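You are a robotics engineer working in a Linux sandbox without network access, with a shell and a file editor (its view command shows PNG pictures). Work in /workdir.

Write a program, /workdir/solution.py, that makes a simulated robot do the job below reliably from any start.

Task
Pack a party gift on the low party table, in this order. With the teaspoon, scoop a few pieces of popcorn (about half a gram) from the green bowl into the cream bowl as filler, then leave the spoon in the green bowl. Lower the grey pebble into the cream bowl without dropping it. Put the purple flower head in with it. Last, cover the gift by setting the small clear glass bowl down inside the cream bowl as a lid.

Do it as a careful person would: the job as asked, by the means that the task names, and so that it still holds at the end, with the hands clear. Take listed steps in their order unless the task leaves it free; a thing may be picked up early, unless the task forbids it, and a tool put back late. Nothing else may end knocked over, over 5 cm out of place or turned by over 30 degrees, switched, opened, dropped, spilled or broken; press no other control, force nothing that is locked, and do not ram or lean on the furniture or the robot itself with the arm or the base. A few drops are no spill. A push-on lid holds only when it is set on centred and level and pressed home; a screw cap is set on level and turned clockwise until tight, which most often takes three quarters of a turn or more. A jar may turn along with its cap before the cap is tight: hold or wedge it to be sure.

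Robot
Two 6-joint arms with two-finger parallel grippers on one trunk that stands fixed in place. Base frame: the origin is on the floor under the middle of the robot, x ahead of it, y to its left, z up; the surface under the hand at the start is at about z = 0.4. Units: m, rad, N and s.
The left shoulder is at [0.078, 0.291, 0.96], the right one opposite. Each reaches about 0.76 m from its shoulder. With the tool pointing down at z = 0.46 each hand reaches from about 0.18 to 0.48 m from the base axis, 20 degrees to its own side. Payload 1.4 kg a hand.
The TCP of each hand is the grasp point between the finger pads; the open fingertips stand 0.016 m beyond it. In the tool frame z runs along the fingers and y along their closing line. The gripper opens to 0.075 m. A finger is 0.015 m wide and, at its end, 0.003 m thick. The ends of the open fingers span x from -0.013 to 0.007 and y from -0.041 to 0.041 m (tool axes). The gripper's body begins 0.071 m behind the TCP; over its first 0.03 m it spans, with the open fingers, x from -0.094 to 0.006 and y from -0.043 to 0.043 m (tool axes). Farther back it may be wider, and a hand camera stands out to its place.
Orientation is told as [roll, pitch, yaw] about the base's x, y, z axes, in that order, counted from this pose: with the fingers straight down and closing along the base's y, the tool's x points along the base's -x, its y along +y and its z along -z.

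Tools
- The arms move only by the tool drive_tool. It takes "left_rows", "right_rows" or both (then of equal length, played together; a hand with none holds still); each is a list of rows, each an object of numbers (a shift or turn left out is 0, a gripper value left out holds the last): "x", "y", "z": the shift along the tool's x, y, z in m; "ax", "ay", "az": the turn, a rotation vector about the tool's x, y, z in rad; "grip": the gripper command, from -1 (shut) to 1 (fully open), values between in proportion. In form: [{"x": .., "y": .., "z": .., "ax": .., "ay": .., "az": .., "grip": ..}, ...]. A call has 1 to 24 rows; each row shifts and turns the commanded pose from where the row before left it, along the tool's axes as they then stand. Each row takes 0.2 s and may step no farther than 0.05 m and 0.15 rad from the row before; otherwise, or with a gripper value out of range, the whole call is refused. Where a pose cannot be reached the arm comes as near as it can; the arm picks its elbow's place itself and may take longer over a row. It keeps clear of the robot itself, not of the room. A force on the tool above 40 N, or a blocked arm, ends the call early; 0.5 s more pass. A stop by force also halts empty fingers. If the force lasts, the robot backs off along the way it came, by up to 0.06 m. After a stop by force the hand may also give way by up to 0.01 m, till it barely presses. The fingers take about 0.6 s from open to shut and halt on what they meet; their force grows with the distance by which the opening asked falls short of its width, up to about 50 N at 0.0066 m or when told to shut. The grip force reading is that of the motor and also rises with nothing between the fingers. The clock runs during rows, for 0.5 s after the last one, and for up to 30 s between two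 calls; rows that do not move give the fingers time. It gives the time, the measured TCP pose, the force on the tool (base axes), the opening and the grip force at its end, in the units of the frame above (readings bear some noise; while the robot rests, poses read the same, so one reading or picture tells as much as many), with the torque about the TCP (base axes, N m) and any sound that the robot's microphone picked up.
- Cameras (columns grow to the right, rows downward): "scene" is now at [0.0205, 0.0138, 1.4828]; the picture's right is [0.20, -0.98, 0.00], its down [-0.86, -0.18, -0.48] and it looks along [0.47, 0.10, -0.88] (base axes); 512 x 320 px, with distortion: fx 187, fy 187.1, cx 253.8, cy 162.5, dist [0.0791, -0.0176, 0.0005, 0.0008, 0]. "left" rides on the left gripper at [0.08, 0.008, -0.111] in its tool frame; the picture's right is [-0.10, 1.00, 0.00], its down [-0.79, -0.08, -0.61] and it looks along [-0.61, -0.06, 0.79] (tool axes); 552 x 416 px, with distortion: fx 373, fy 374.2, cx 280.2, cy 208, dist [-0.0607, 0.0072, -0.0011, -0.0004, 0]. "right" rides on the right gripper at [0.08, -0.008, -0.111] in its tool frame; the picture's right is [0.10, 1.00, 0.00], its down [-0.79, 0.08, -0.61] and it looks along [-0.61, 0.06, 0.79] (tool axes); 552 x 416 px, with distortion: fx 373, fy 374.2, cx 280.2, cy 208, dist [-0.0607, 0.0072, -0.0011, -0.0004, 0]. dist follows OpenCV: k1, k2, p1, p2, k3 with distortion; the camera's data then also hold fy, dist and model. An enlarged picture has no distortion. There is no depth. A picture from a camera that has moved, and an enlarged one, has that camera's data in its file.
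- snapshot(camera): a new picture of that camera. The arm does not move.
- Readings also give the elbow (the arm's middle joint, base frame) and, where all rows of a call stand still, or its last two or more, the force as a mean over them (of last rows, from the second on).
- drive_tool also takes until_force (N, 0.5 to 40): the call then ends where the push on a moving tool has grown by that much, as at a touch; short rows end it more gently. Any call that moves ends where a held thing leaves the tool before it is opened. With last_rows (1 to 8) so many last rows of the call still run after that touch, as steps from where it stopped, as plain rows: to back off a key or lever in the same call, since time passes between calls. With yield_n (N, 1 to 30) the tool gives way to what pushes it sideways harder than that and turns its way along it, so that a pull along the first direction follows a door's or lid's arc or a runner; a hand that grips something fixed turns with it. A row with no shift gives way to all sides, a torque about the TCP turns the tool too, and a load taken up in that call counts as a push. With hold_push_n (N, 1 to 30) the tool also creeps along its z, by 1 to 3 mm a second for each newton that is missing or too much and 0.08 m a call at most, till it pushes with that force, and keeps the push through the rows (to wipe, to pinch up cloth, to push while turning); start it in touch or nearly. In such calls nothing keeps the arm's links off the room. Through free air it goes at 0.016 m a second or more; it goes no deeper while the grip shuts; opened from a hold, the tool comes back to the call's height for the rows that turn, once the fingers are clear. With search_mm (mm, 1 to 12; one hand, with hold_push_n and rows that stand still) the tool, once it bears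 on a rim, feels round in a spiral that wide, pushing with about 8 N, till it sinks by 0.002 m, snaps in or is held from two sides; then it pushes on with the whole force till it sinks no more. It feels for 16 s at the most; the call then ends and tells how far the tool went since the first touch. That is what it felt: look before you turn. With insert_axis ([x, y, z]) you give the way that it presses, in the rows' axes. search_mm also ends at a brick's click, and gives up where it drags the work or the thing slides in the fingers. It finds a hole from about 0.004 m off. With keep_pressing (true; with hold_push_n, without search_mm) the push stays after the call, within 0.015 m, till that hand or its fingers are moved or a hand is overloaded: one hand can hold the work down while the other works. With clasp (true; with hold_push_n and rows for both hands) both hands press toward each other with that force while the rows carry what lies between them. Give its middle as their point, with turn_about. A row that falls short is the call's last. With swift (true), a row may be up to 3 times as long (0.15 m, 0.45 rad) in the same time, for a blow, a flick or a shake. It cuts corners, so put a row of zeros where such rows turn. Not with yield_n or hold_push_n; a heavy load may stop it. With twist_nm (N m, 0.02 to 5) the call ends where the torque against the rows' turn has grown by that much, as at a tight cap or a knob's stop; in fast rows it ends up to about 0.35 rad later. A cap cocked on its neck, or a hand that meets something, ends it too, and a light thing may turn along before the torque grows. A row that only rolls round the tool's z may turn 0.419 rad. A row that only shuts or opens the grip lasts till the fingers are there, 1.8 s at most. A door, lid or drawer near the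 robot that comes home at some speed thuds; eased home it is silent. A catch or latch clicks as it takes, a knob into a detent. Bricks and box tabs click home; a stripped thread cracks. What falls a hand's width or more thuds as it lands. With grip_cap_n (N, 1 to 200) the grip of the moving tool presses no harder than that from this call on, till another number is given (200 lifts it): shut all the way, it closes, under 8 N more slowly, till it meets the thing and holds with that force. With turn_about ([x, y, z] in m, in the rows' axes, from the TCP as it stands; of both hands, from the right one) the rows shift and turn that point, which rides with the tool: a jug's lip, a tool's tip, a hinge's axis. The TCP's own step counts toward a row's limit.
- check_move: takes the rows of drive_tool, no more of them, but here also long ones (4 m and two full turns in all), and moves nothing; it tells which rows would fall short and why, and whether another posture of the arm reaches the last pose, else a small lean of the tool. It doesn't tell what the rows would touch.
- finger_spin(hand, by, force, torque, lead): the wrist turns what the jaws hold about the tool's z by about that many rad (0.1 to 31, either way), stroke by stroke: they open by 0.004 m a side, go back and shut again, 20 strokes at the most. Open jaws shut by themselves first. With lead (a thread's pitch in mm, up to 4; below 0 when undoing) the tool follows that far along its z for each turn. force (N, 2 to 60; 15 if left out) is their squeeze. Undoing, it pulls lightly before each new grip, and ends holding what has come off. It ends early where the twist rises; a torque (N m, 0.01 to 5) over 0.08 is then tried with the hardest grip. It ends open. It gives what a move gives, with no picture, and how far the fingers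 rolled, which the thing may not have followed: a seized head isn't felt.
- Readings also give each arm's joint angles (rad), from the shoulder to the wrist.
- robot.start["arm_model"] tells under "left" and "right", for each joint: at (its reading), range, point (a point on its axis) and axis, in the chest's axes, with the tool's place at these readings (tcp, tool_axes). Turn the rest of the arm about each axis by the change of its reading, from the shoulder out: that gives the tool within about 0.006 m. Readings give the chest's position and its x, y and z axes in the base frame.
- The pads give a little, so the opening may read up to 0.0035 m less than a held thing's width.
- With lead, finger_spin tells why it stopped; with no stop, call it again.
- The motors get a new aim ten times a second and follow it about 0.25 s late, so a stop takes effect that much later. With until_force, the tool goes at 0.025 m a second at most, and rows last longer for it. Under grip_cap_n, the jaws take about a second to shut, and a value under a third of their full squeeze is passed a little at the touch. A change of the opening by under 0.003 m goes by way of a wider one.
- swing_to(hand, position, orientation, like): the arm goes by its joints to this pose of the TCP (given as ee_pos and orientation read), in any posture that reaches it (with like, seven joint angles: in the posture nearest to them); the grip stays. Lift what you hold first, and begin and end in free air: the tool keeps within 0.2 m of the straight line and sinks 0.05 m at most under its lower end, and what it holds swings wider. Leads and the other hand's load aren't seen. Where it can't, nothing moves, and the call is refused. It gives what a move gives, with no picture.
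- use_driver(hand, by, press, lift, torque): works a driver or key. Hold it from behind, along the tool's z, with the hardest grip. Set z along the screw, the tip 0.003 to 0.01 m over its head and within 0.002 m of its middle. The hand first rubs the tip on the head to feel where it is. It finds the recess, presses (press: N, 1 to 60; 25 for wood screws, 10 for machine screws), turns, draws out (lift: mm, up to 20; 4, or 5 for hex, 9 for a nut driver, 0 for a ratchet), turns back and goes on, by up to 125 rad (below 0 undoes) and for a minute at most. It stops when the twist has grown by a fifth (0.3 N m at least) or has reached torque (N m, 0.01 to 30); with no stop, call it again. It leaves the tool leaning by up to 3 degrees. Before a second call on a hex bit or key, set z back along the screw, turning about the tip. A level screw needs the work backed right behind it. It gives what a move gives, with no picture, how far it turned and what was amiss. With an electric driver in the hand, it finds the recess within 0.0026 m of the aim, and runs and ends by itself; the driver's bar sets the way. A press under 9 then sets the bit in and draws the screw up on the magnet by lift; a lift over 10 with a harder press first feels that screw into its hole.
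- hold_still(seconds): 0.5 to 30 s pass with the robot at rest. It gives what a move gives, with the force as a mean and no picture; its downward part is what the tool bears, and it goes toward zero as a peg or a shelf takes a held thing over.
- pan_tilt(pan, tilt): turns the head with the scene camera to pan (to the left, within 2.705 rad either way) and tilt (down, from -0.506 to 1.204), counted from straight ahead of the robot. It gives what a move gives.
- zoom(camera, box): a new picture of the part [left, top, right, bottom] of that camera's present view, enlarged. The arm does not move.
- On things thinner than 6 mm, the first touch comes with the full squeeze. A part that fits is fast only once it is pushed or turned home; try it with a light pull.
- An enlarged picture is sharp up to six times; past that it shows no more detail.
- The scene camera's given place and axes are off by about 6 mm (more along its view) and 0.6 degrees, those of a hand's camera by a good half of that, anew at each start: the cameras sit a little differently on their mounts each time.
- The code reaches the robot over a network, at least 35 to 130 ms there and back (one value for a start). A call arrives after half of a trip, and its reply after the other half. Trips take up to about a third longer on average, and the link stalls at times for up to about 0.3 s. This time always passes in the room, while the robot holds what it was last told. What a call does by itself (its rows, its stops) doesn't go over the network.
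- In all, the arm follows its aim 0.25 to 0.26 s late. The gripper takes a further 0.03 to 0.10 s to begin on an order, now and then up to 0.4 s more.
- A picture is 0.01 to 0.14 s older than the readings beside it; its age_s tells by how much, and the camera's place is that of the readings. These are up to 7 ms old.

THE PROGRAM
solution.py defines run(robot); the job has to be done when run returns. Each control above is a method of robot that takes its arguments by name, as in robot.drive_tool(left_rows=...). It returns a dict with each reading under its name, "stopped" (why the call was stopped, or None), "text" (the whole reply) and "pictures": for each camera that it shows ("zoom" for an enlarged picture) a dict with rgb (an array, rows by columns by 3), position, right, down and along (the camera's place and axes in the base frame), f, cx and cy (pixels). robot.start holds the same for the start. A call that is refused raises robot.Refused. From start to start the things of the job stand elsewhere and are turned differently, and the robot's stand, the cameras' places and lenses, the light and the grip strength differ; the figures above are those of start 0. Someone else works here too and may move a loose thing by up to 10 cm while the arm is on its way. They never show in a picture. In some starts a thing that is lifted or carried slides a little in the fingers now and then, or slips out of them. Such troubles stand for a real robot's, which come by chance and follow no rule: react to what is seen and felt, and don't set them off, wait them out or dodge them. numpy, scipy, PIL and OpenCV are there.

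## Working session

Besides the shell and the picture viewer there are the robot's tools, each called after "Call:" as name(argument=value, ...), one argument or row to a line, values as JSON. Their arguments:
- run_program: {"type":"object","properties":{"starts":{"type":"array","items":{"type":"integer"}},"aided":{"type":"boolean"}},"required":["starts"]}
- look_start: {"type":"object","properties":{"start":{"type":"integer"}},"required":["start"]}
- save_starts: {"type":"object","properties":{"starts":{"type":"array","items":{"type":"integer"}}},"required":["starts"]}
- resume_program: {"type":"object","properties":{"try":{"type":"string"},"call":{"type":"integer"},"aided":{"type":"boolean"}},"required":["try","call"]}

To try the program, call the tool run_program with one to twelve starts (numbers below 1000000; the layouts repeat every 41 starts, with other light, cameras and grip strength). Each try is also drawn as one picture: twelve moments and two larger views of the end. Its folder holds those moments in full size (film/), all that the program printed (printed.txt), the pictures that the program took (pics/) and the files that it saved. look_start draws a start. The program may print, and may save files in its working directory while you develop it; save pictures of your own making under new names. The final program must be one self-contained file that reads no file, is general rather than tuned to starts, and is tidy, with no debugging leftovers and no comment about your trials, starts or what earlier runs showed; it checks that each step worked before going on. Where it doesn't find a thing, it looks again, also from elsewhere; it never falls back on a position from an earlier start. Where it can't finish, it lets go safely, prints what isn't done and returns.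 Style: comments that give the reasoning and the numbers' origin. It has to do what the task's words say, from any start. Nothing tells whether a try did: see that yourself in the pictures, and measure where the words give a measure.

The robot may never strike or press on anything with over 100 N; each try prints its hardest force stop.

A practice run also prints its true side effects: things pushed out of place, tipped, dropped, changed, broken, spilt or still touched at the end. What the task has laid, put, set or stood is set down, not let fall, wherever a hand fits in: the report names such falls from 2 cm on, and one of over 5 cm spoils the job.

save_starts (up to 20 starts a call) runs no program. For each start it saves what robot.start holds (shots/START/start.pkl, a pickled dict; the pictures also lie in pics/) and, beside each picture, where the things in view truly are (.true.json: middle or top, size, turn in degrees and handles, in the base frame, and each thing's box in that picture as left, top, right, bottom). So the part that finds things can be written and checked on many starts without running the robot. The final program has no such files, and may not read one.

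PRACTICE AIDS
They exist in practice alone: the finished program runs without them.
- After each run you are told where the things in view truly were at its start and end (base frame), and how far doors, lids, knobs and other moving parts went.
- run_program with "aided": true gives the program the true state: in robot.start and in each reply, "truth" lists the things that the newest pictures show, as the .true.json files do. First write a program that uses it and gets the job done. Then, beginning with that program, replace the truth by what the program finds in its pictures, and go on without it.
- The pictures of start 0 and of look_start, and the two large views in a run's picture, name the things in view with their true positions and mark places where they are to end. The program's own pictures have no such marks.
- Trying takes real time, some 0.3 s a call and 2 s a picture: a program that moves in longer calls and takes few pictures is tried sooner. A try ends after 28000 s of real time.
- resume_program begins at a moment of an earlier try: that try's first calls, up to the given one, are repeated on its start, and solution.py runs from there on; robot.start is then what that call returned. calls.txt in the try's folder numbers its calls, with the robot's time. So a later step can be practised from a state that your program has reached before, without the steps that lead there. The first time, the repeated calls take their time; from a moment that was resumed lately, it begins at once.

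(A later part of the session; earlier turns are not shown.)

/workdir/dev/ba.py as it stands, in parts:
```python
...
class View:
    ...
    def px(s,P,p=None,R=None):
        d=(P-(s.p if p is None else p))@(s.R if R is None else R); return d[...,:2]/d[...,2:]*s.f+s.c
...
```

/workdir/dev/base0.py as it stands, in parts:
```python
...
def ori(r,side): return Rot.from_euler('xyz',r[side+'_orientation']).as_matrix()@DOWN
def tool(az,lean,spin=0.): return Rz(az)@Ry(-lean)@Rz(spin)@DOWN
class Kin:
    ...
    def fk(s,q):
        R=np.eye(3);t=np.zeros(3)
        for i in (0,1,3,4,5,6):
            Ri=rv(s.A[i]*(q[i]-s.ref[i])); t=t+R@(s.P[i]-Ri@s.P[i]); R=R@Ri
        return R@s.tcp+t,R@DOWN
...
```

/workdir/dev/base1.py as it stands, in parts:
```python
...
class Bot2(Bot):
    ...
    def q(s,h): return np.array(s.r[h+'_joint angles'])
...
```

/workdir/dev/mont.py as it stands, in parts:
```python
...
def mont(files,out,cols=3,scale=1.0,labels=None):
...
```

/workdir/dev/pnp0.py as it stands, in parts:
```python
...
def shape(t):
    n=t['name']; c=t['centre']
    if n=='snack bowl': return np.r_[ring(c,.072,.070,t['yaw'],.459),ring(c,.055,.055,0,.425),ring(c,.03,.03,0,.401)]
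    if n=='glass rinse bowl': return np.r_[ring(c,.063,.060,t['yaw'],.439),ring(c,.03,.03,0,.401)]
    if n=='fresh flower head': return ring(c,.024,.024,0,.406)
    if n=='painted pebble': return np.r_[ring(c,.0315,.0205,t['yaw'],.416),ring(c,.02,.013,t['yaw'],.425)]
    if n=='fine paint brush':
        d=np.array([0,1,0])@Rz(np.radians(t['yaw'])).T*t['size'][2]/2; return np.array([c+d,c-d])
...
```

View /tmp/m.png

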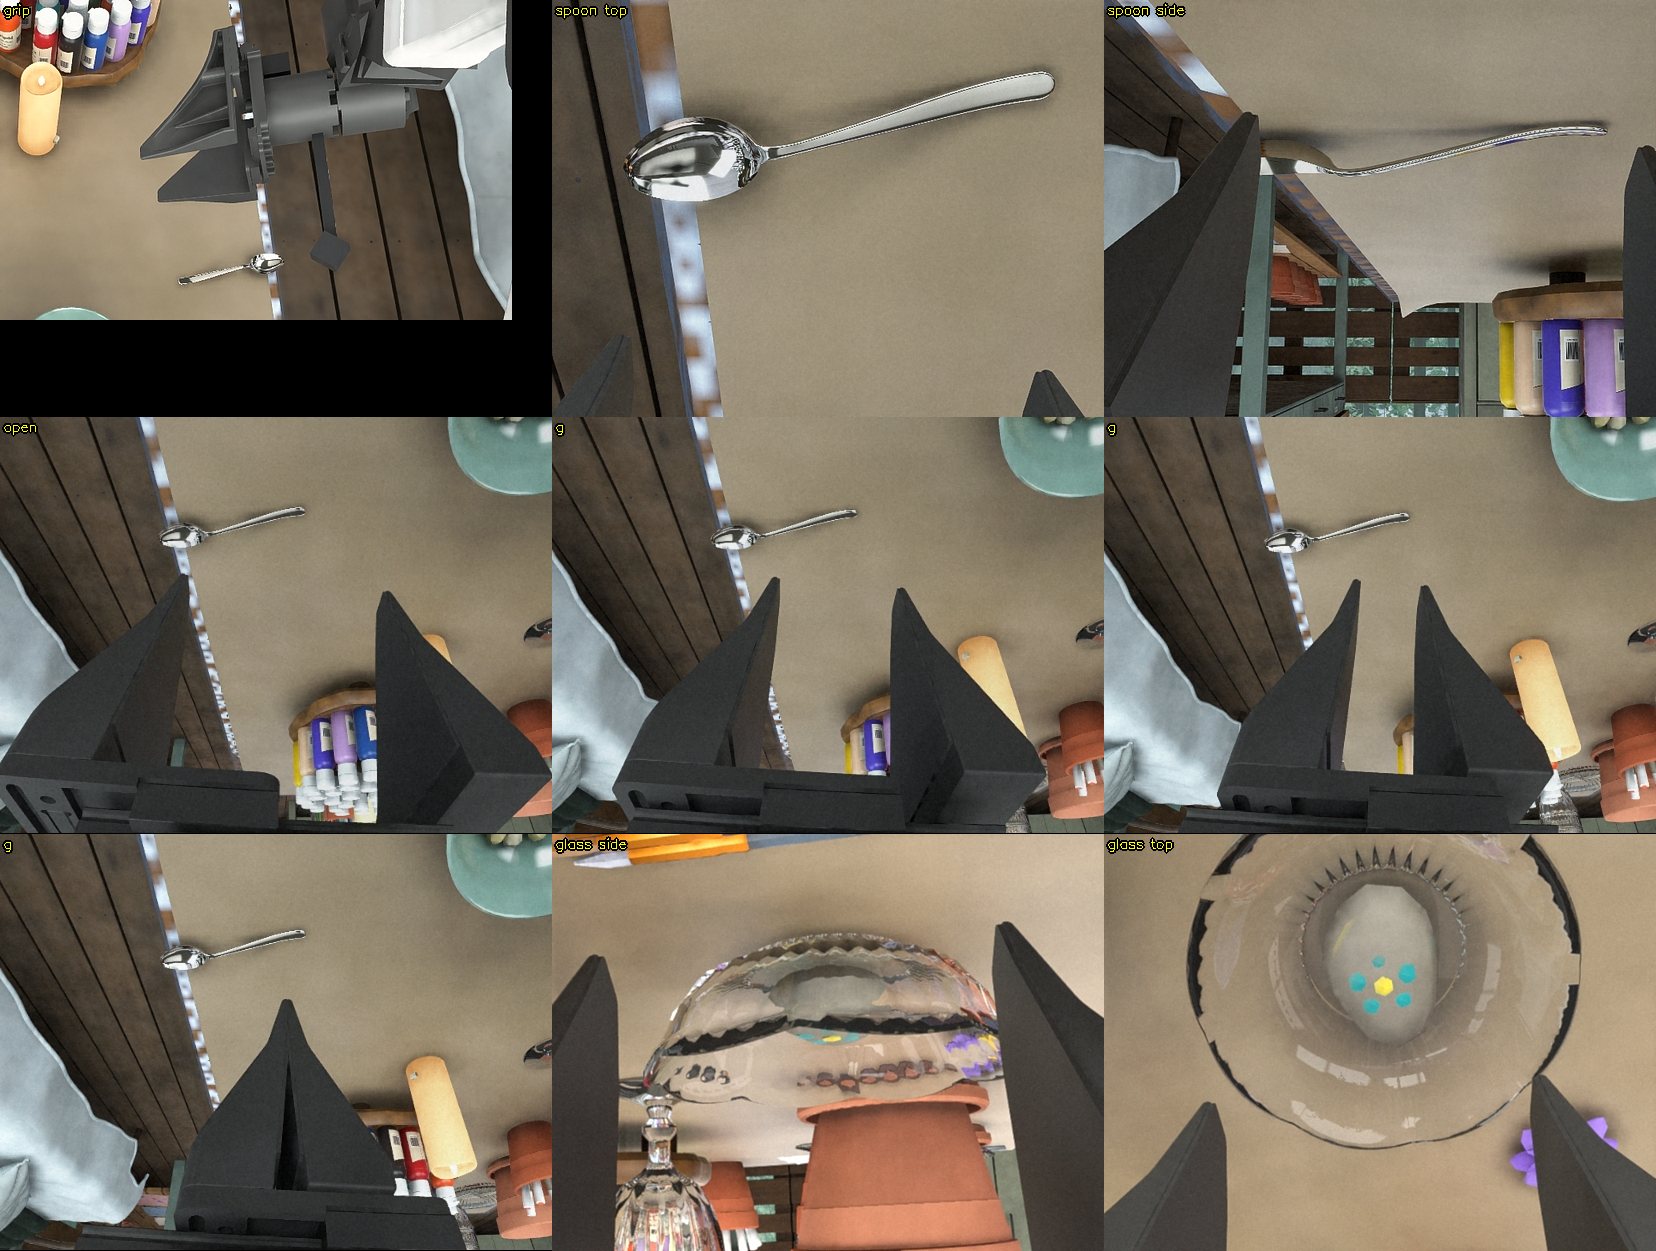

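```bash
cd /workdir && cat > /tmp/v2.py <<'E'
import pickle,sys,cv2,json; sys.path.insert(0,'dev')
from base0 import *
np.set_printoptions(precision=4,suppress=True,linewidth=170)
st=pickle.load(open('shots/1/start.pkl','rb'))
print([k for k in st])
for h in('left','right'):
    k=Kin(st,h); print(k.P,k.A,k.rng,k.tcp,k.W,sep='\n')
print(json.load(open('shots/1/pics/000_scene.true.json')))
E
python3 /tmp/v2.py; cat runs/006_start13/printed.txt | tail -30; cat runs/006_start13/log.txt | tail -22
```

```text
['stopped', 'text', 'time_s', 'left_ee_pos', 'left_orientation', 'left_ft_force', 'left_torque', 'left_grip_width', 'left_gripper_force', 'left_joint angles', 'left_elbow', 'right_ee_pos', 'right_orientation', 'right_ft_force', 'right_torque', 'right_grip_width', 'right_gripper_force', 'right_joint angles', 'right_elbow', 'chest position', 'chest axes', 'head pan, tilt', 'pictures', 'arm_model']
[[0.06   0.3002 0.9191]
 [0.0801 0.3001 0.96  ]
 [0.0801 0.3001 0.96  ]
 [0.344  0.3001 0.9601]
 [0.404  0.3    0.715 ]
 [0.4435 0.3    0.6411]
 [0.404  0.3001 0.6057]]
[[ 0.  0. -1.]
 [ 0.  1.  0.]
 [ 0.  0.  0.]
 [ 0.  1. -0.]
 [ 0.  1.  0.]
 [ 1. -0. -0.]
 [-0. -0.  1.]]
[[-2.5831  3.0194]
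 [-1.5359  2.0595]
 [ 0.      0.    ]
 [ 0.0349  3.0543]
 [-1.5359  1.5359]
 [ 0.0349  3.1067]
 [-2.0595  2.0595]]
[0.36   0.3001 0.4747]
[0.404  0.3002 0.6411]
[[ 0.0598 -0.2998  0.9191]
 [ 0.0798 -0.2998  0.96  ]
 [ 0.0798 -0.2998  0.96  ]
 [ 0.3438 -0.2999  0.96  ]
 [ 0.4038 -0.2999  0.715 ]
 [ 0.4433 -0.2999  0.641 ]
 [ 0.4037 -0.2999  0.6057]]
[[ 0.  0.  1.]
 [ 0.  1.  0.]
 [ 0.  0.  0.]
 [ 0.  1. -0.]
 [ 0.  1. -0.]
 [-1.  0.  0.]
 [-0.  0. -1.]]
[[-2.5831  3.0194]
 [-1.5359  2.0595]
 [ 0.      0.    ]
 [ 0.0349  3.0543]
 [-1.5359  1.5359]
 [ 0.0349  3.1067]
 [-2.0595  2.0595]]
[ 0.3598 -0.3     0.4747]
[ 0.4037 -0.2998  0.641 ]
{'time_s': 0.0, 'things': [{'name': 'teaspoon', 'centre': [0.399, -0.395, 0.407], 'size': [0.14, 0.029, 0.014], 'yaw': -110.0, 'tilt': 0, 'foot_top_z': [0.4, 0.414], 'handles': [[0.405, -0.377, 0.407]], 'box': [255, 135, 281, 144]}, {'name': 'snack bowl', 'centre': [0.418, -0.198, 0.431], 'size': [0.144, 0.14, 0.061], 'yaw': -73.0, 'tilt': 0, 'foot_top_z': [0.4, 0.461], 'box': [220, 140, 249, 167]}, {'name': 'snack bowl', 'centre': [0.379, -0.019, 0.431], 'size': [0.144, 0.14, 0.061], 'yaw': 94.0, 'tilt': 0, 'foot_top_z': [0.4, 0.461], 'box': [192, 165, 223, 195]}, {'name': 'painted pebble', 'centre': [0.491, 0.139, 0.416], 'size': [0.063, 0.041, 0.023], 'yaw': 180.0, 'tilt': 0, 'foot_top_z': [0.405, 0.428], 'box': [165, 178, 175, 189]}, {'name': 'fresh flower head', 'centre': [0.613, 0.217, 0.406], 'size': [0.048, 0.048, 0.012], 'yaw': -63.0, 'tilt': 0, 'foot_top_z': [0.4, 0.412]}, {'name': 'glass rinse bowl', 'centre': [0.49, 0.14, 0.42], 'size': [0.126, 0.12, 0.04], 'yaw': 180.0, 'tilt': 0, 'foot_top_z': [0.4, 0.44], 'box': [154, 170, 182, 195]}, {'name': 'fine paint brush', 'centre': [0.371, 0.171, 0.403], 'size': [0.006, 0.005, 0.177],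 'yaw': -1.0, 'tilt': 90, 'foot_top_z': [0.4, 0.405], 'box': [160, 196, 193, 218]}, {'name': 'fine paint brush', 'centre': [0.363, 0.169, 0.403], 'size': [0.006, 0.005, 0.181], 'yaw': -1.0, 'tilt': 90, 'foot_top_z': [0.4, 0.405], 'box': [160, 197, 194, 219]}, {'name': 'fine paint brush', 'centre': [0.378, 0.173, 0.403], 'size': [0.006, 0.005, 0.173], 'yaw': 0.0, 'tilt': 90, 'foot_top_z': [0.4, 0.405], 'box': [159, 196, 191, 217]}, {'name': 'fine paint brush', 'centre': [0.385, 0.175, 0.403], 'size': [0.006, 0.005, 0.169], 'yaw': 0.0, 'tilt': 90, 'foot_top_z': [0.4, 0.405], 'box': [158, 195, 190, 216]}, {'name': 'fine paint brush', 'centre': [0.392, 0.177, 0.403], 'size': [0.006, 0.005, 0.165], 'yaw': 0.0, 'tilt': 90, 'foot_top_z': [0.4, 0.405], 'box': [157, 194, 188, 214]}, {'name': 'fine paint brush', 'centre': [0.356, 0.177, 0.403], 'size': [0.006, 0.005, 0.165], 'yaw': -1.0, 'tilt': 90, 'foot_top_z': [0.4, 0.405], 'box': [160, 201, 192, 221]}, {'name': 'fine paint brush', 'centre': [0.349, 0.175, 0.403], 'size': [0.006, 0.005, 0.169], 'yaw': -1.0, 'tilt': 90, 'foot_top_z': [0.4, 0.405], 'box': [161, 201, 194, 223]}, {'name': 'glass goblet', 'centre': [0.688, -0.001, 0.49], 'size': [0.085, 0.085, 0.179], 'yaw': 100.0, 'tilt': 0, 'foot_top_z': [0.4, 0.579], 'box': [154, 114, 183, 146]}, {'name': 'flameless candle', 'centre': [0.723, -0.166, 0.473], 'size': [0.052, 0.051, 0.147], 'yaw': -30.0, 'tilt': 0, 'foot_top_z': [0.4, 0.547], 'box': [188, 99, 205, 123]}, {'name': 'flip lid', 'centre': [0.81, -0.208, 0.548], 'handles': [[0.817, -0.197, 0.55]], 'moves': 'turns', 'axis': [0.85, -0.52, 0.0], 'pivot': [0.803, -0.22, 0.543], 'now': -0.0, 'shut_open': [0.0, 150.0], 'box': [188, 84, 194, 89]}]}
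[ 0.012  2.044  0.     0.637 -0.433  1.566 -0.005] [0.6377 0.2923 0.4624]
l t 50.1 n 1 to [0.6166 0.2889 0.4431] err [2.7 4.  4.5] deg [ 0.1 -0.8  0. ] F [-0.2, 0.0, 2.5] obs [  8  15   0 -24  23   4   5]
[ 0.012  2.044  0.     0.684 -0.433  1.567 -0.005] [0.6193 0.2929 0.4476]
l t 51.0 n 1 to [0.6007 0.2892 0.4313] err [1.6 3.8 3.1] deg [ 0.1 -0.4  0. ] F [1.8, 1.1, 0.1] obs [  8  13   0 -21  14   4   5]
[ 0.012  2.046  0.     0.721 -0.424  1.567 -0.005] [0.6023 0.293  0.4344]
l t 51.8 n 1 to [0.6056 0.2891 0.432 ] err [-4.9  4.2  1.5] deg [0.1 0.7 0. ] F [1.2, 1.1, -0.3] obs [  8  34   0 -68  21   4   5]
[ 0.012  2.046  0.     0.728 -0.431  1.567 -0.005] [0.6007 0.2933 0.4335] time_s: 51.8
left_ee_pos: [0.6007, 0.2933, 0.4335]
left_orientation: [0.002, -0.799, -0.021]
left_ft
l t 52.6 n 1 to [0.595  0.2893 0.4216] err [-4.6  3.3  5.3] deg [0.1 0.4 0. ] F [1.7, 1.0, -0.1] obs [   6   58    0 -106   40    4    5]
[ 0.014  2.042  0.     0.766 -0.45   1.567 -0.005] [0.5904 0.2926 0.4269] time_s: 52.6
left_ee_pos: [0.5904, 0.2926, 0.4269]
left_orientation: [0.002, -0.784, -0.021]
left_ft
l t 53.6 n 2 to [0.6166 0.2889 0.4431] err [-18.4   3.3 -10.8] deg [ 0.2  2.1 -0. ] F [-0.6, 1.2, -3.7] obs [  6  19   0 -82  26   2   5]
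[ 0.014  2.04   0.     0.742 -0.436  1.569 -0.005] [0.5982 0.2922 0.4323] time_s: 53.6
left_ee_pos: [0.5982, 0.2922, 0.4323]
left_orientation: [0.003, -0.796, -0.023]
left_ft
l t 55.7 n 7 to [0.46 0.34 0.55] err [-11.4   0.2  -4.5] deg [0.2 1.9 0.4] F [-0.2, -0.3, -3.9] obs [  0  -5   0 -11 -16 -10  -3]
l t 56.5 n 1 to [0.46 0.34 0.53] err [-4.6  2.5  3.4] deg [0.2 1.  0.4] F [-2.0, -1.4, 4.8] obs [  5  19   0 -16 -20  -7   1]
```

```bash
cd /workdir && cat > /tmp/v3.py <<'E'
import pickle,sys,cv2,json; sys.path.insert(0,'dev')
from ba import *
np.set_printoptions(precision=4,suppress=True,linewidth=170)
# camera in tool frame across starts, paper reference across views
for s in (0,1,2,3,17):
    st=pickle.load(open(f'shots/{s}/start.pkl','rb'))
    for h in('left','right'):
        p=st['pictures'][h]; R=ori(st,h); o=np.array(st[h+'_ee_pos'])
        print(s,h,R.T@(np.array(p['position'])-o),R.T@np.array(p['along']),R.T@np.array(p['right']),p['f'],p['cx'],p['cy'])
print({k:v for k,v in p.items() if k!='rgb'})
for run in('005_start0','005_start2','005_start5'):
    st,log=pickle.load(open(f'runs/{run}/log.pkl','rb'))
    for cam in('scene','left','right'):
        vs=[View(l[3]) for l in log if l[0] in('snap','zoom') and l[1]==cam][:14]
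        print(run,cam,' '.join('%.2f/%.2f'%(v.a0,v.l0) for v in vs))
E
python3 /tmp/v3.py
```

```text
0 left [ 0.0799  0.0068 -0.11  ] [-0.6094 -0.0591  0.7907] [-0.0966  0.9953 -0.0001] 373.0 280.2 208.0
0 right [ 0.079  -0.0081 -0.111 ] [-0.6095  0.0596  0.7906] [0.0983 0.9951 0.0009] 373.0 280.2 208.0
1 left [ 0.0804  0.0089 -0.1102] [-0.6069 -0.0611  0.7925] [-0.0993  0.9951  0.0005] 373.0 280.2 208.0
1 right [ 0.0813 -0.0071 -0.1111] [-0.6074  0.0596  0.7921] [ 0.0962  0.9954 -0.001 ] 373.0 280.2 208.0
2 left [ 0.0808  0.007  -0.11  ] [-0.6096 -0.0588  0.7905] [-0.0979  0.9952 -0.0013] 373.0 280.2 208.0
2 right [ 0.0797 -0.0092 -0.1108] [-0.6084  0.0597  0.7914] [ 0.0974  0.9952 -0.0002] 373.0 280.2 208.0
3 left [ 0.0807  0.0088 -0.1101] [-0.6085 -0.0609  0.7913] [-0.097   0.9953  0.0021] 373.0 280.2 208.0
3 right [ 0.0817 -0.0072 -0.1105] [-0.6081  0.0589  0.7916] [0.0973 0.9952 0.0007] 373.0 280.2 208.0
17 left [ 0.0807  0.0084 -0.1101] [-0.6103 -0.0588  0.79  ] [-0.096   0.9954 -0.0002] 373.0 280.2 208.0
17 right [ 0.0815 -0.0077 -0.1107] [-0.6103  0.0596  0.7898] [ 0.0971  0.9953 -0.0002] 373.0 280.2 208.0
{'position': array([ 0.2787, -0.1729,  0.8201]), 'right': array([-0.0991,  0.9951, -0.0027]), 'down': array([0.7804, 0.0793, 0.6201]), 'along': array([ 0.6173,  0.0593, -0.7844]), 'f': 373.0, 'cx': 280.2, 'cy': 208.0, 'fy': 374.2, 'dist': array([-0.0607,  0.0072, -0.0011, -0.0004,  0.    ]), 'model': 'radial', 'age_s': 0.035}
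005_start0 scene -0.20/4.50 -0.20/4.71 -0.21/4.64 -0.20/4.69 -0.21/4.68
005_start0 left -0.20/4.75 -0.16/4.86 -0.16/4.86 -0.16/4.90 -0.17/4.82 -0.16/4.91 -0.17/4.86 -0.20/4.82 -0.19/4.83 -0.02/5.09 -0.19/4.75 -0.23/4.75 -0.17/4.91 -0.17/4.88
005_start0 right -0.21/4.98 -0.20/4.96 -0.19/4.99 -0.19/4.93 -0.19/4.97 -0.17/5.04 -0.19/4.97 -0.20/4.95 -0.21/4.84 -0.19/5.02 -0.17/4.99 -0.20/4.96 -0.04/5.23 -0.04/5.18
005_start2 scene -0.02/5.10 -0.32/4.91 -0.30/4.88 -0.32/4.88 -0.32/4.92
005_start2 left -0.37/4.84 -0.32/4.79 -0.37/4.87 -0.37/4.73 -0.37/4.80 -0.37/4.83 -0.37/4.78 -0.38/4.75 -0.36/4.84 -0.34/4.80 -0.33/4.84 -0.34/4.88 -0.37/4.84 -0.37/4.84
005_start2 right -0.27/4.88 -0.29/4.82 -0.28/4.88 -0.28/4.79 -0.29/4.85 -0.28/4.73 -0.28/4.86 -0.25/4.93 -0.27/4.91 -0.32/4.89 -0.32/4.90 -0.28/4.82 -0.27/4.82 -0.27/4.82
005_start5 scene 0.10/4.57 -0.23/5.11 -0.23/5.04 -0.23/5.05 -0.24/5.07
005_start5 left -0.33/4.97 -0.33/4.95 -0.33/4.98 -0.30/5.01 -0.33/5.03 -0.33/4.93 -0.32/4.96 -0.32/5.00 -0.30/5.06 -0.33/4.87 -0.28/4.97 -0.34/4.92 -0.29/5.00 -0.33/5.00
005_start5 right -0.29/5.04 -0.30/5.01 -0.30/5.06 -0.30/5.04 -0.30/5.03 -0.30/5.09 -0.30/5.05 -0.30/5.01 -0.30/5.01 -0.25/5.05 -0.32/4.98 -0.33/4.95 -0.30/5.02 -0.32/5.09
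```

```bash
cd /workdir && cat > /tmp/v4.py <<'E'
import pickle,sys,cv2,json; sys.path.insert(0,'dev')
from ba import *; from mont import mont
np.set_printoptions(precision=4,suppress=True,linewidth=170)
# mean picture of the fingers over all starts
ims=[]
for h in('left','right'):
    A=[]
    for s in range(40):
        st=pickle.load(open(f'shots/{s}/start.pkl','rb')); A.append(View(st['pictures'][h]).rgb)
    M=np.median(A,0).astype(np.uint8); ims.append((255*(M/255.)**.6).astype(np.uint8)[...,::-1].copy())
st,log=pickle.load(open('runs/006_start13/log.pkl','rb'))
g=[l for l in log if l[0]=='zoom' and l[2]=='grip'][0]; v=View(g[3]); R=ori(g[4],'right'); o=np.array(g[4]['right_ee_pos'])
# ortho view of the tool's x-z plane at the near finger's inner face
X,Z=np.meshgrid(np.arange(-.13,.13,.0005),np.arange(-.2,.03,.0005),indexing='ij')
for y in (-.0375,0):
    P=o+np.stack([X,0*X+y,Z],-1)@R.T; U=v.px(P).astype(np.float32)
    im=cv2.remap(v.rgb,U[...,0],U[...,1],cv2.INTER_CUBIC)[...,::-1].copy()
    for k in range(0,520,40): cv2.line(im,(0,k+20),(460,k+20),(0,255,255),1) if k+20==260 else cv2.line(im,(0,k+20),(8,k+20),(0,255,255),1)
    for k in range(0,460,40): cv2.line(im,(k,0),(k,520 if k==400 else 8),(0,255,255),1)
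    ims.append(im)
print(R.T@(v.p-o))
mont(ims,'/tmp/m.png',2,1.0)
E
python3 /tmp/v4.py
```

```text
[ 0.3875  0.6884 -0.0928]
```

View /tmp/m.png

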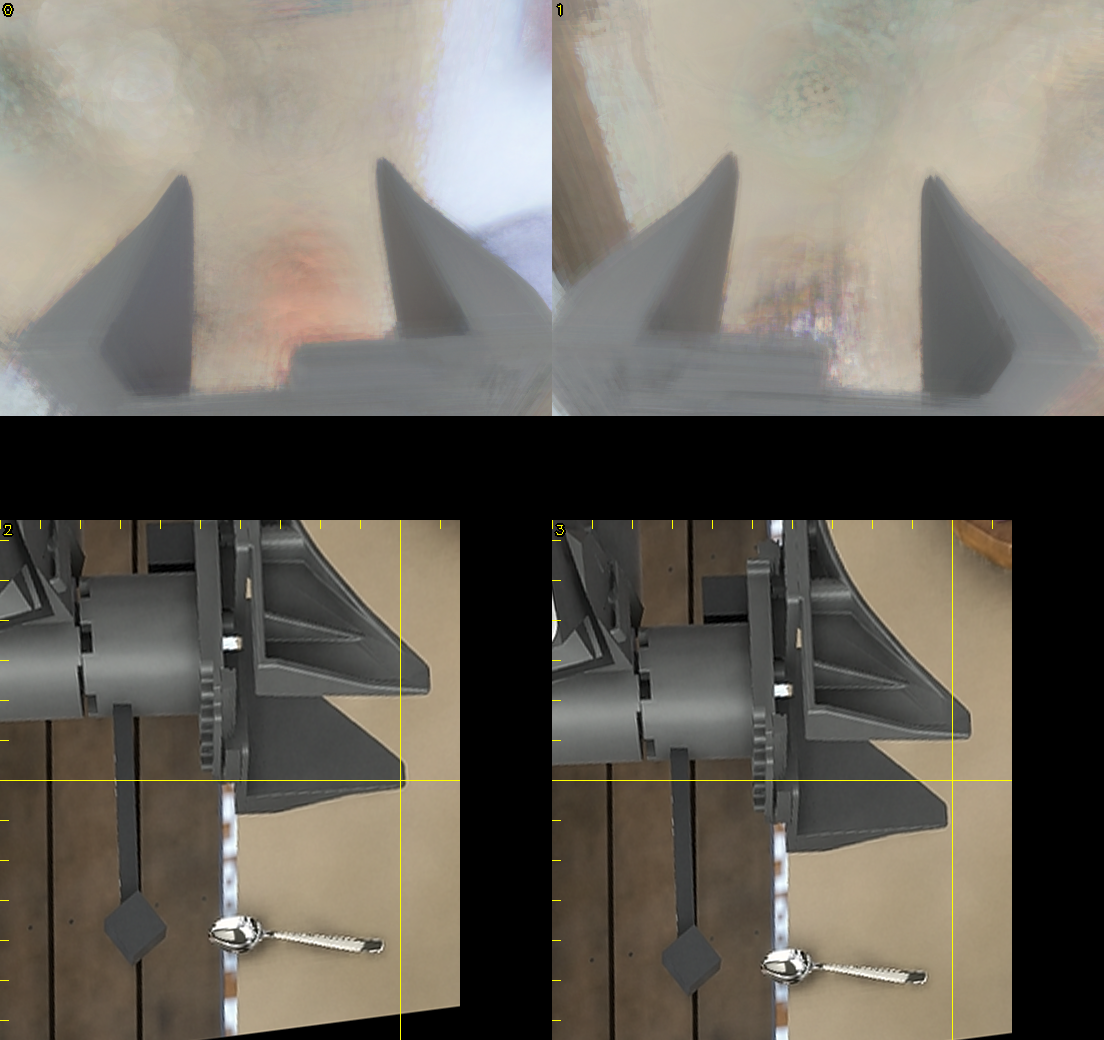

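```bash
cd /workdir && cat > /tmp/v5.py <<'E'
import pickle,sys,cv2,json; sys.path.insert(0,'dev')
from ba import *; from mont import mont
np.set_printoptions(precision=4,suppress=True,linewidth=170)
st,log=pickle.load(open('runs/006_start13/log.pkl','rb'))
for l in log:
    if l[0] in('zoom','snap') and l[2] in('grip','spoon top'): print(l[0],{k:v for k,v in l[3].items() if k!='rgb'})
# spoon outline from the top view, scaled by its true length
top=[l for l in log if l[0]=='zoom' and l[2]=='spoon top'][0]; side=[l for l in log if l[0]=='zoom' and l[2]=='spoon side'][0]
ims=[]
for l,mode in((top,0),(side,1)):
    v=View(l[3]); c=np.array([.472,-.313,.407]); e=np.array([np.cos(np.radians(-79)),np.sin(np.radians(-79)),0]); n=np.array([-e[1],e[0],0]) if mode==0 else np.array([0,0,1.])
    B,A_=np.meshgrid(np.arange(.03,-.04,-.000125),np.arange(-.09,.09,.000125),indexing='ij')
    U=v.px(c+A_[...,None]*e+B[...,None]*n).astype(np.float32)
    im=cv2.remap(v.rgb,U[...,0],U[...,1],cv2.INTER_CUBIC)[...,::-1].copy()
    for k in range(0,1440,80): cv2.line(im,(k,0),(k,560),(0,255,255),1)
    for k in range(0,560,80): cv2.line(im,(0,k),(1440,k),(0,255,255),1)
    ims.append(im); print(v.p)
mont(ims,'/tmp/m.png',1,1.0)
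E
python3 /tmp/v5.py
```

```text
snap {'position': array([ 0.0159, -0.0001,  1.4777]), 'right': array([-0.0008, -1.    ,  0.    ]), 'down': array([-0.913 ,  0.0007, -0.408 ]), 'along': array([ 0.408 , -0.0003, -0.913 ]), 'f': 244.4, 'cx': 253.8, 'cy': 162.5, 'fy': 244.5, 'dist': array([ 0.0791, -0.0176,  0.0005,  0.0008,  0.    ]), 'model': 'radial', 'age_s': 0.103}
zoom {'position': array([ 0.0159, -0.0001,  1.4777]), 'right': array([-0.0008, -1.    ,  0.    ]), 'down': array([-0.913 ,  0.0007, -0.408 ]), 'along': array([ 0.408 , -0.0003, -0.913 ]), 'f': 898.8, 'cx': -21.9, 'cy': 265.0, 'age_s': 0.113}
snap {'position': array([ 0.3669, -0.3249,  0.6569]), 'right': array([-0.0971,  0.9953, -0.0005]), 'down': array([0.7345, 0.072 , 0.6749]), 'along': array([ 0.6717,  0.0651, -0.7379]), 'f': 373.0, 'cx': 280.2, 'cy': 208.0, 'fy': 374.2, 'dist': array([-0.0607,  0.0072, -0.0011, -0.0004,  0.    ]), 'model': 'radial', 'age_s': 0.129}
zoom {'position': array([ 0.3669, -0.3249,  0.6569]), 'right': array([-0.0972,  0.9953, -0.0002]), 'down': array([0.7344, 0.0718, 0.675 ]), 'along': array([ 0.6718,  0.0654, -0.7379]), 'f': 772.4, 'cx': 270.0, 'cy': 441.1, 'age_s': 0.105}
[ 0.3669 -0.3249  0.6569]
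[ 0.2257 -0.3085  0.4715]
```

View /tmp/m.png

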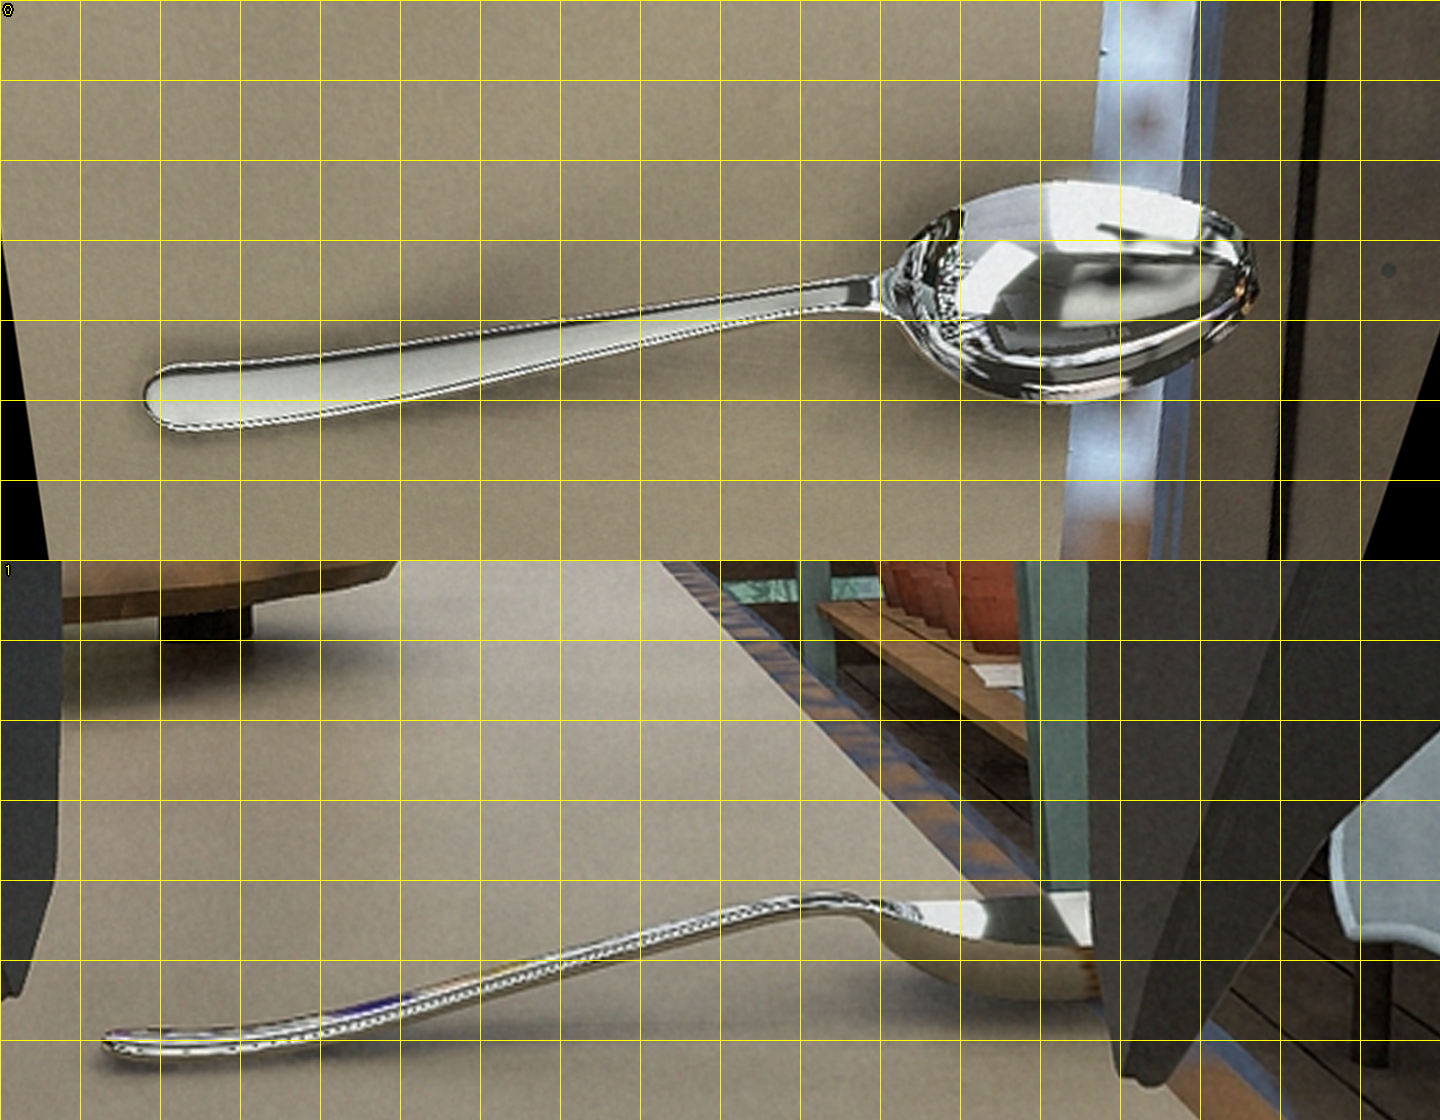

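```bash
mkdir -p /workdir/src && cd /workdir/src && cat > 10_geometry.py <<'E'
import cv2
import numpy as np
from scipy.ndimage import map_coordinates
from scipy.spatial.transform import Rotation

MM = 0.001
DEG = np.pi / 180
TABLE = 0.400  # height of the table top; the fingertips feel for it where it matters


class Trouble(Exception):
    """A step cannot be done or did not work."""


# --------------------------------------------------------------------------- poses
# A pose is a 4 x 4 matrix. The helpers take arrays of numbers and then give
# arrays of poses, so that a planner can weigh thousands of them at once.

X, Y, Z = 0, 1, 2
DOWN = np.diag([-1.0, 1.0, -1.0, 1.0])  # the tool's axes at roll = pitch = yaw = 0


def shift(x=0.0, y=0.0, z=0.0):
    x, y, z = np.broadcast_arrays(x, y, z)
    pose = np.tile(np.eye(4), x.shape + (1, 1))
    pose[..., :3, 3] = np.stack([x, y, z], -1)
    return pose


def turn(axis, angle):
    pose = np.tile(np.eye(4), np.shape(angle) + (1, 1))
    i, j = (axis + 1) % 3, (axis + 2) % 3
    pose[..., i, i] = pose[..., j, j] = np.cos(angle)
    pose[..., j, i] = np.sin(angle)
    pose[..., i, j] = -np.sin(angle)
    return pose


def nudge(six):
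    """The pose made of a shift (first three numbers) and a rotation vector (last three)."""
    pose = np.eye(4)
    pose[:3, :3] = cv2.Rodrigues(np.array(six[3:], float))[0]
    pose[:3, 3] = six[:3]
    return pose


def six_of(pose):
    return np.r_[pose[:3, 3], Rotation.from_matrix(pose[:3, :3]).as_rotvec()]


def apply(pose, points):
    return points @ np.swapaxes(pose[..., :3, :3], -1, -2) + pose[..., None, :3, 3]


def place_of(pose):
    return pose[..., :3, 3]


def bearing(vector):
    return np.arctan2(vector[..., 1], vector[..., 0])


def wrap(angle):
    return (angle + np.pi) % (2 * np.pi) - np.pi


def apart(a, b):
    """Distance as seen from above."""
    return np.linalg.norm(np.asarray(a)[..., :2] - np.asarray(b)[..., :2], axis=-1)


def grid(*axes):
    """Every combination of the values given, as one flat array for each of them."""
    return [a.ravel() for a in np.meshgrid(*axes, indexing="ij")]


def between(a, b, step, swing):
    """Poses on the straight way from a to b, at most step and swing apart, without a."""
    whole = six_of(np.linalg.inv(a) @ b)
    count = max(np.linalg.norm(whole[:3]) / step, np.linalg.norm(whole[3:]) / swing, 1)
    count = int(np.ceil(count - 1e-6))
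    return np.array([a @ nudge(whole * k / count) for k in range(1, count + 1)])


def ring(radius, height, count=48):
    angle = np.linspace(0, 2 * np.pi, count, endpoint=False)
    return np.c_[radius * np.cos(angle), radius * np.sin(angle), np.full(count, height)]


# --------------------------------------------------------------------------- kinematics

JOINTS = [0, 1, 3, 4, 5, 6]  # the readings hold seven angles, of which the third is idle


class Chain:
    """An arm: a turn about z, three about y, and a wrist that turns about x and z.

    The arm model is brought to the posture in which the upper arm is level and
    the fingers point down. There all axes lie along the base's, which gives the
    inverse in closed form.
    """

    SQUARE = np.array([0, 90, 90, 0, 90, 0]) * DEG

    def __init__(self, start, side):
        model = start["arm_model"][side]
        chest = np.eye(4)
        chest[:3, :3], chest[:3, 3] = np.transpose(start["chest axes"]), start["chest position"]
        self.low, self.high = np.array(model["range"])[JOINTS].T
        moved, points, axes = chest, [], []
        for joint, square in zip(JOINTS, self.SQUARE):
            point, axis = np.array(model["point"][joint]), np.array(model["axis"][joint])
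            points.append(apply(moved, point[None])[0])
            axes.append(moved[:3, :3] @ axis)
            spin = nudge(np.r_[0, 0, 0, axis * (square - model["at"][joint])])
            moved = moved @ shift(*point) @ spin @ shift(*-point)
        self.sign = np.round(axes).sum(1)
        self.base, self.shoulder, self.elbow, self.wrist = points[:4]
        self.cross = np.array([points[5][X], self.base[Y], points[4][Z]])  # last two axes meet
        self.tool = shift(*apply(moved, np.array([model["tcp"]]))[0] - self.cross) @ DOWN

    def links(self, joints):
        """Poses at the shoulder, the elbow, the wrist and the tool."""
        a = np.moveaxis((joints - self.SQUARE) * self.sign, -1, 0)
        shoulder = shift(*self.base) @ turn(Z, a[0]) @ shift(*self.shoulder - self.base)
        elbow = shoulder @ turn(Y, a[1]) @ shift(*self.elbow - self.shoulder)
        wrist = elbow @ turn(Y, a[2]) @ shift(*self.wrist - self.elbow)
        cross = wrist @ turn(Y, a[3]) @ shift(*self.cross - self.wrist)
        return shoulder, elbow, wrist, cross @ turn(X, a[4]) @ turn(Z, a[5]) @ self.tool

    def forward(self, joints):
        return self.links(joints)[-1]

    def inverse(self, pose):
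        """Joint angles with the elbow up; not a number where the arm is too short."""
        cross = pose @ np.linalg.inv(self.tool)
        azimuth = bearing(place_of(cross) - self.base)
        flat = shift(*self.base) @ turn(Z, -azimuth) @ shift(*-self.base) @ cross
        pitch = np.arctan2(flat[..., X, Z], flat[..., Z, Z])
        swing = np.arcsin(np.clip(-flat[..., Y, Z], -1, 1))
        roll = np.arctan2(flat[..., Y, X], flat[..., Y, Y])

        def plane(v):  # in the arm's plane, a turn about y adds to this number's angle
            return v[..., X] - 1j * v[..., Z]

        upper, fore = plane(self.elbow - self.shoulder), plane(self.wrist - self.elbow)
        span = plane(place_of(flat) - self.shoulder)
        span = span - plane(self.cross - self.wrist) * np.exp(1j * pitch)
        cosine = (abs(span) ** 2 - abs(upper) ** 2 - abs(fore) ** 2) / (2 * abs(upper * fore))
        bend = np.arccos(np.where(abs(cosine) < 1, cosine, np.nan)) - np.angle(fore / upper)
        lift = np.arctan2(span.imag, span.real) - np.angle(upper + fore * np.exp(1j * bend))
        angles = np.stack([azimuth, lift, bend, pitch - lift - bend, swing, roll], -1)
        return self.SQUARE + angles * self.sign


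E
cat > /tmp/t1.py <<'E'
import pickle,sys; sys.path.insert(0,'dev')
exec(open('src/10_geometry.py').read())
from base0 import Kin
st=pickle.load(open('shots/1/start.pkl','rb'))
for h in('left','right'):
    c=Chain(st,h); k=Kin(st,h); q=np.array(st[h+'_joint angles'])
    print(place_of(c.forward(q[JOINTS])),k.fk(q)[0],st[h+'_ee_pos'],c.sign)
    Q=q[JOINTS]+np.random.randn(5000,6)*.2
    import time;t=time.time(); E=c.inverse(c.forward(Q))-Q; print(np.nanpercentile(abs(E),[50,99,100]),time.time()-t)
E
cd /workdir && python3 /tmp/t1.py
```

```text
[0.38332673 0.10755987 0.69076889] [0.38327577 0.10757275 0.69076839] [0.3833, 0.107, 0.6907] [-1.  1.  1.  1.  1.  1.]
[1.11022302e-16 8.88178420e-16 2.44249065e-15] 0.013645648956298828
[ 0.43802308 -0.29502963  0.75138518] [ 0.43802289 -0.29502968  0.75139825] [0.4385, -0.2949, 0.7516] [ 1.  1.  1.  1. -1. -1.]
[1.11022302e-16 1.11022302e-15 2.44249065e-15] 0.01224827766418457
```

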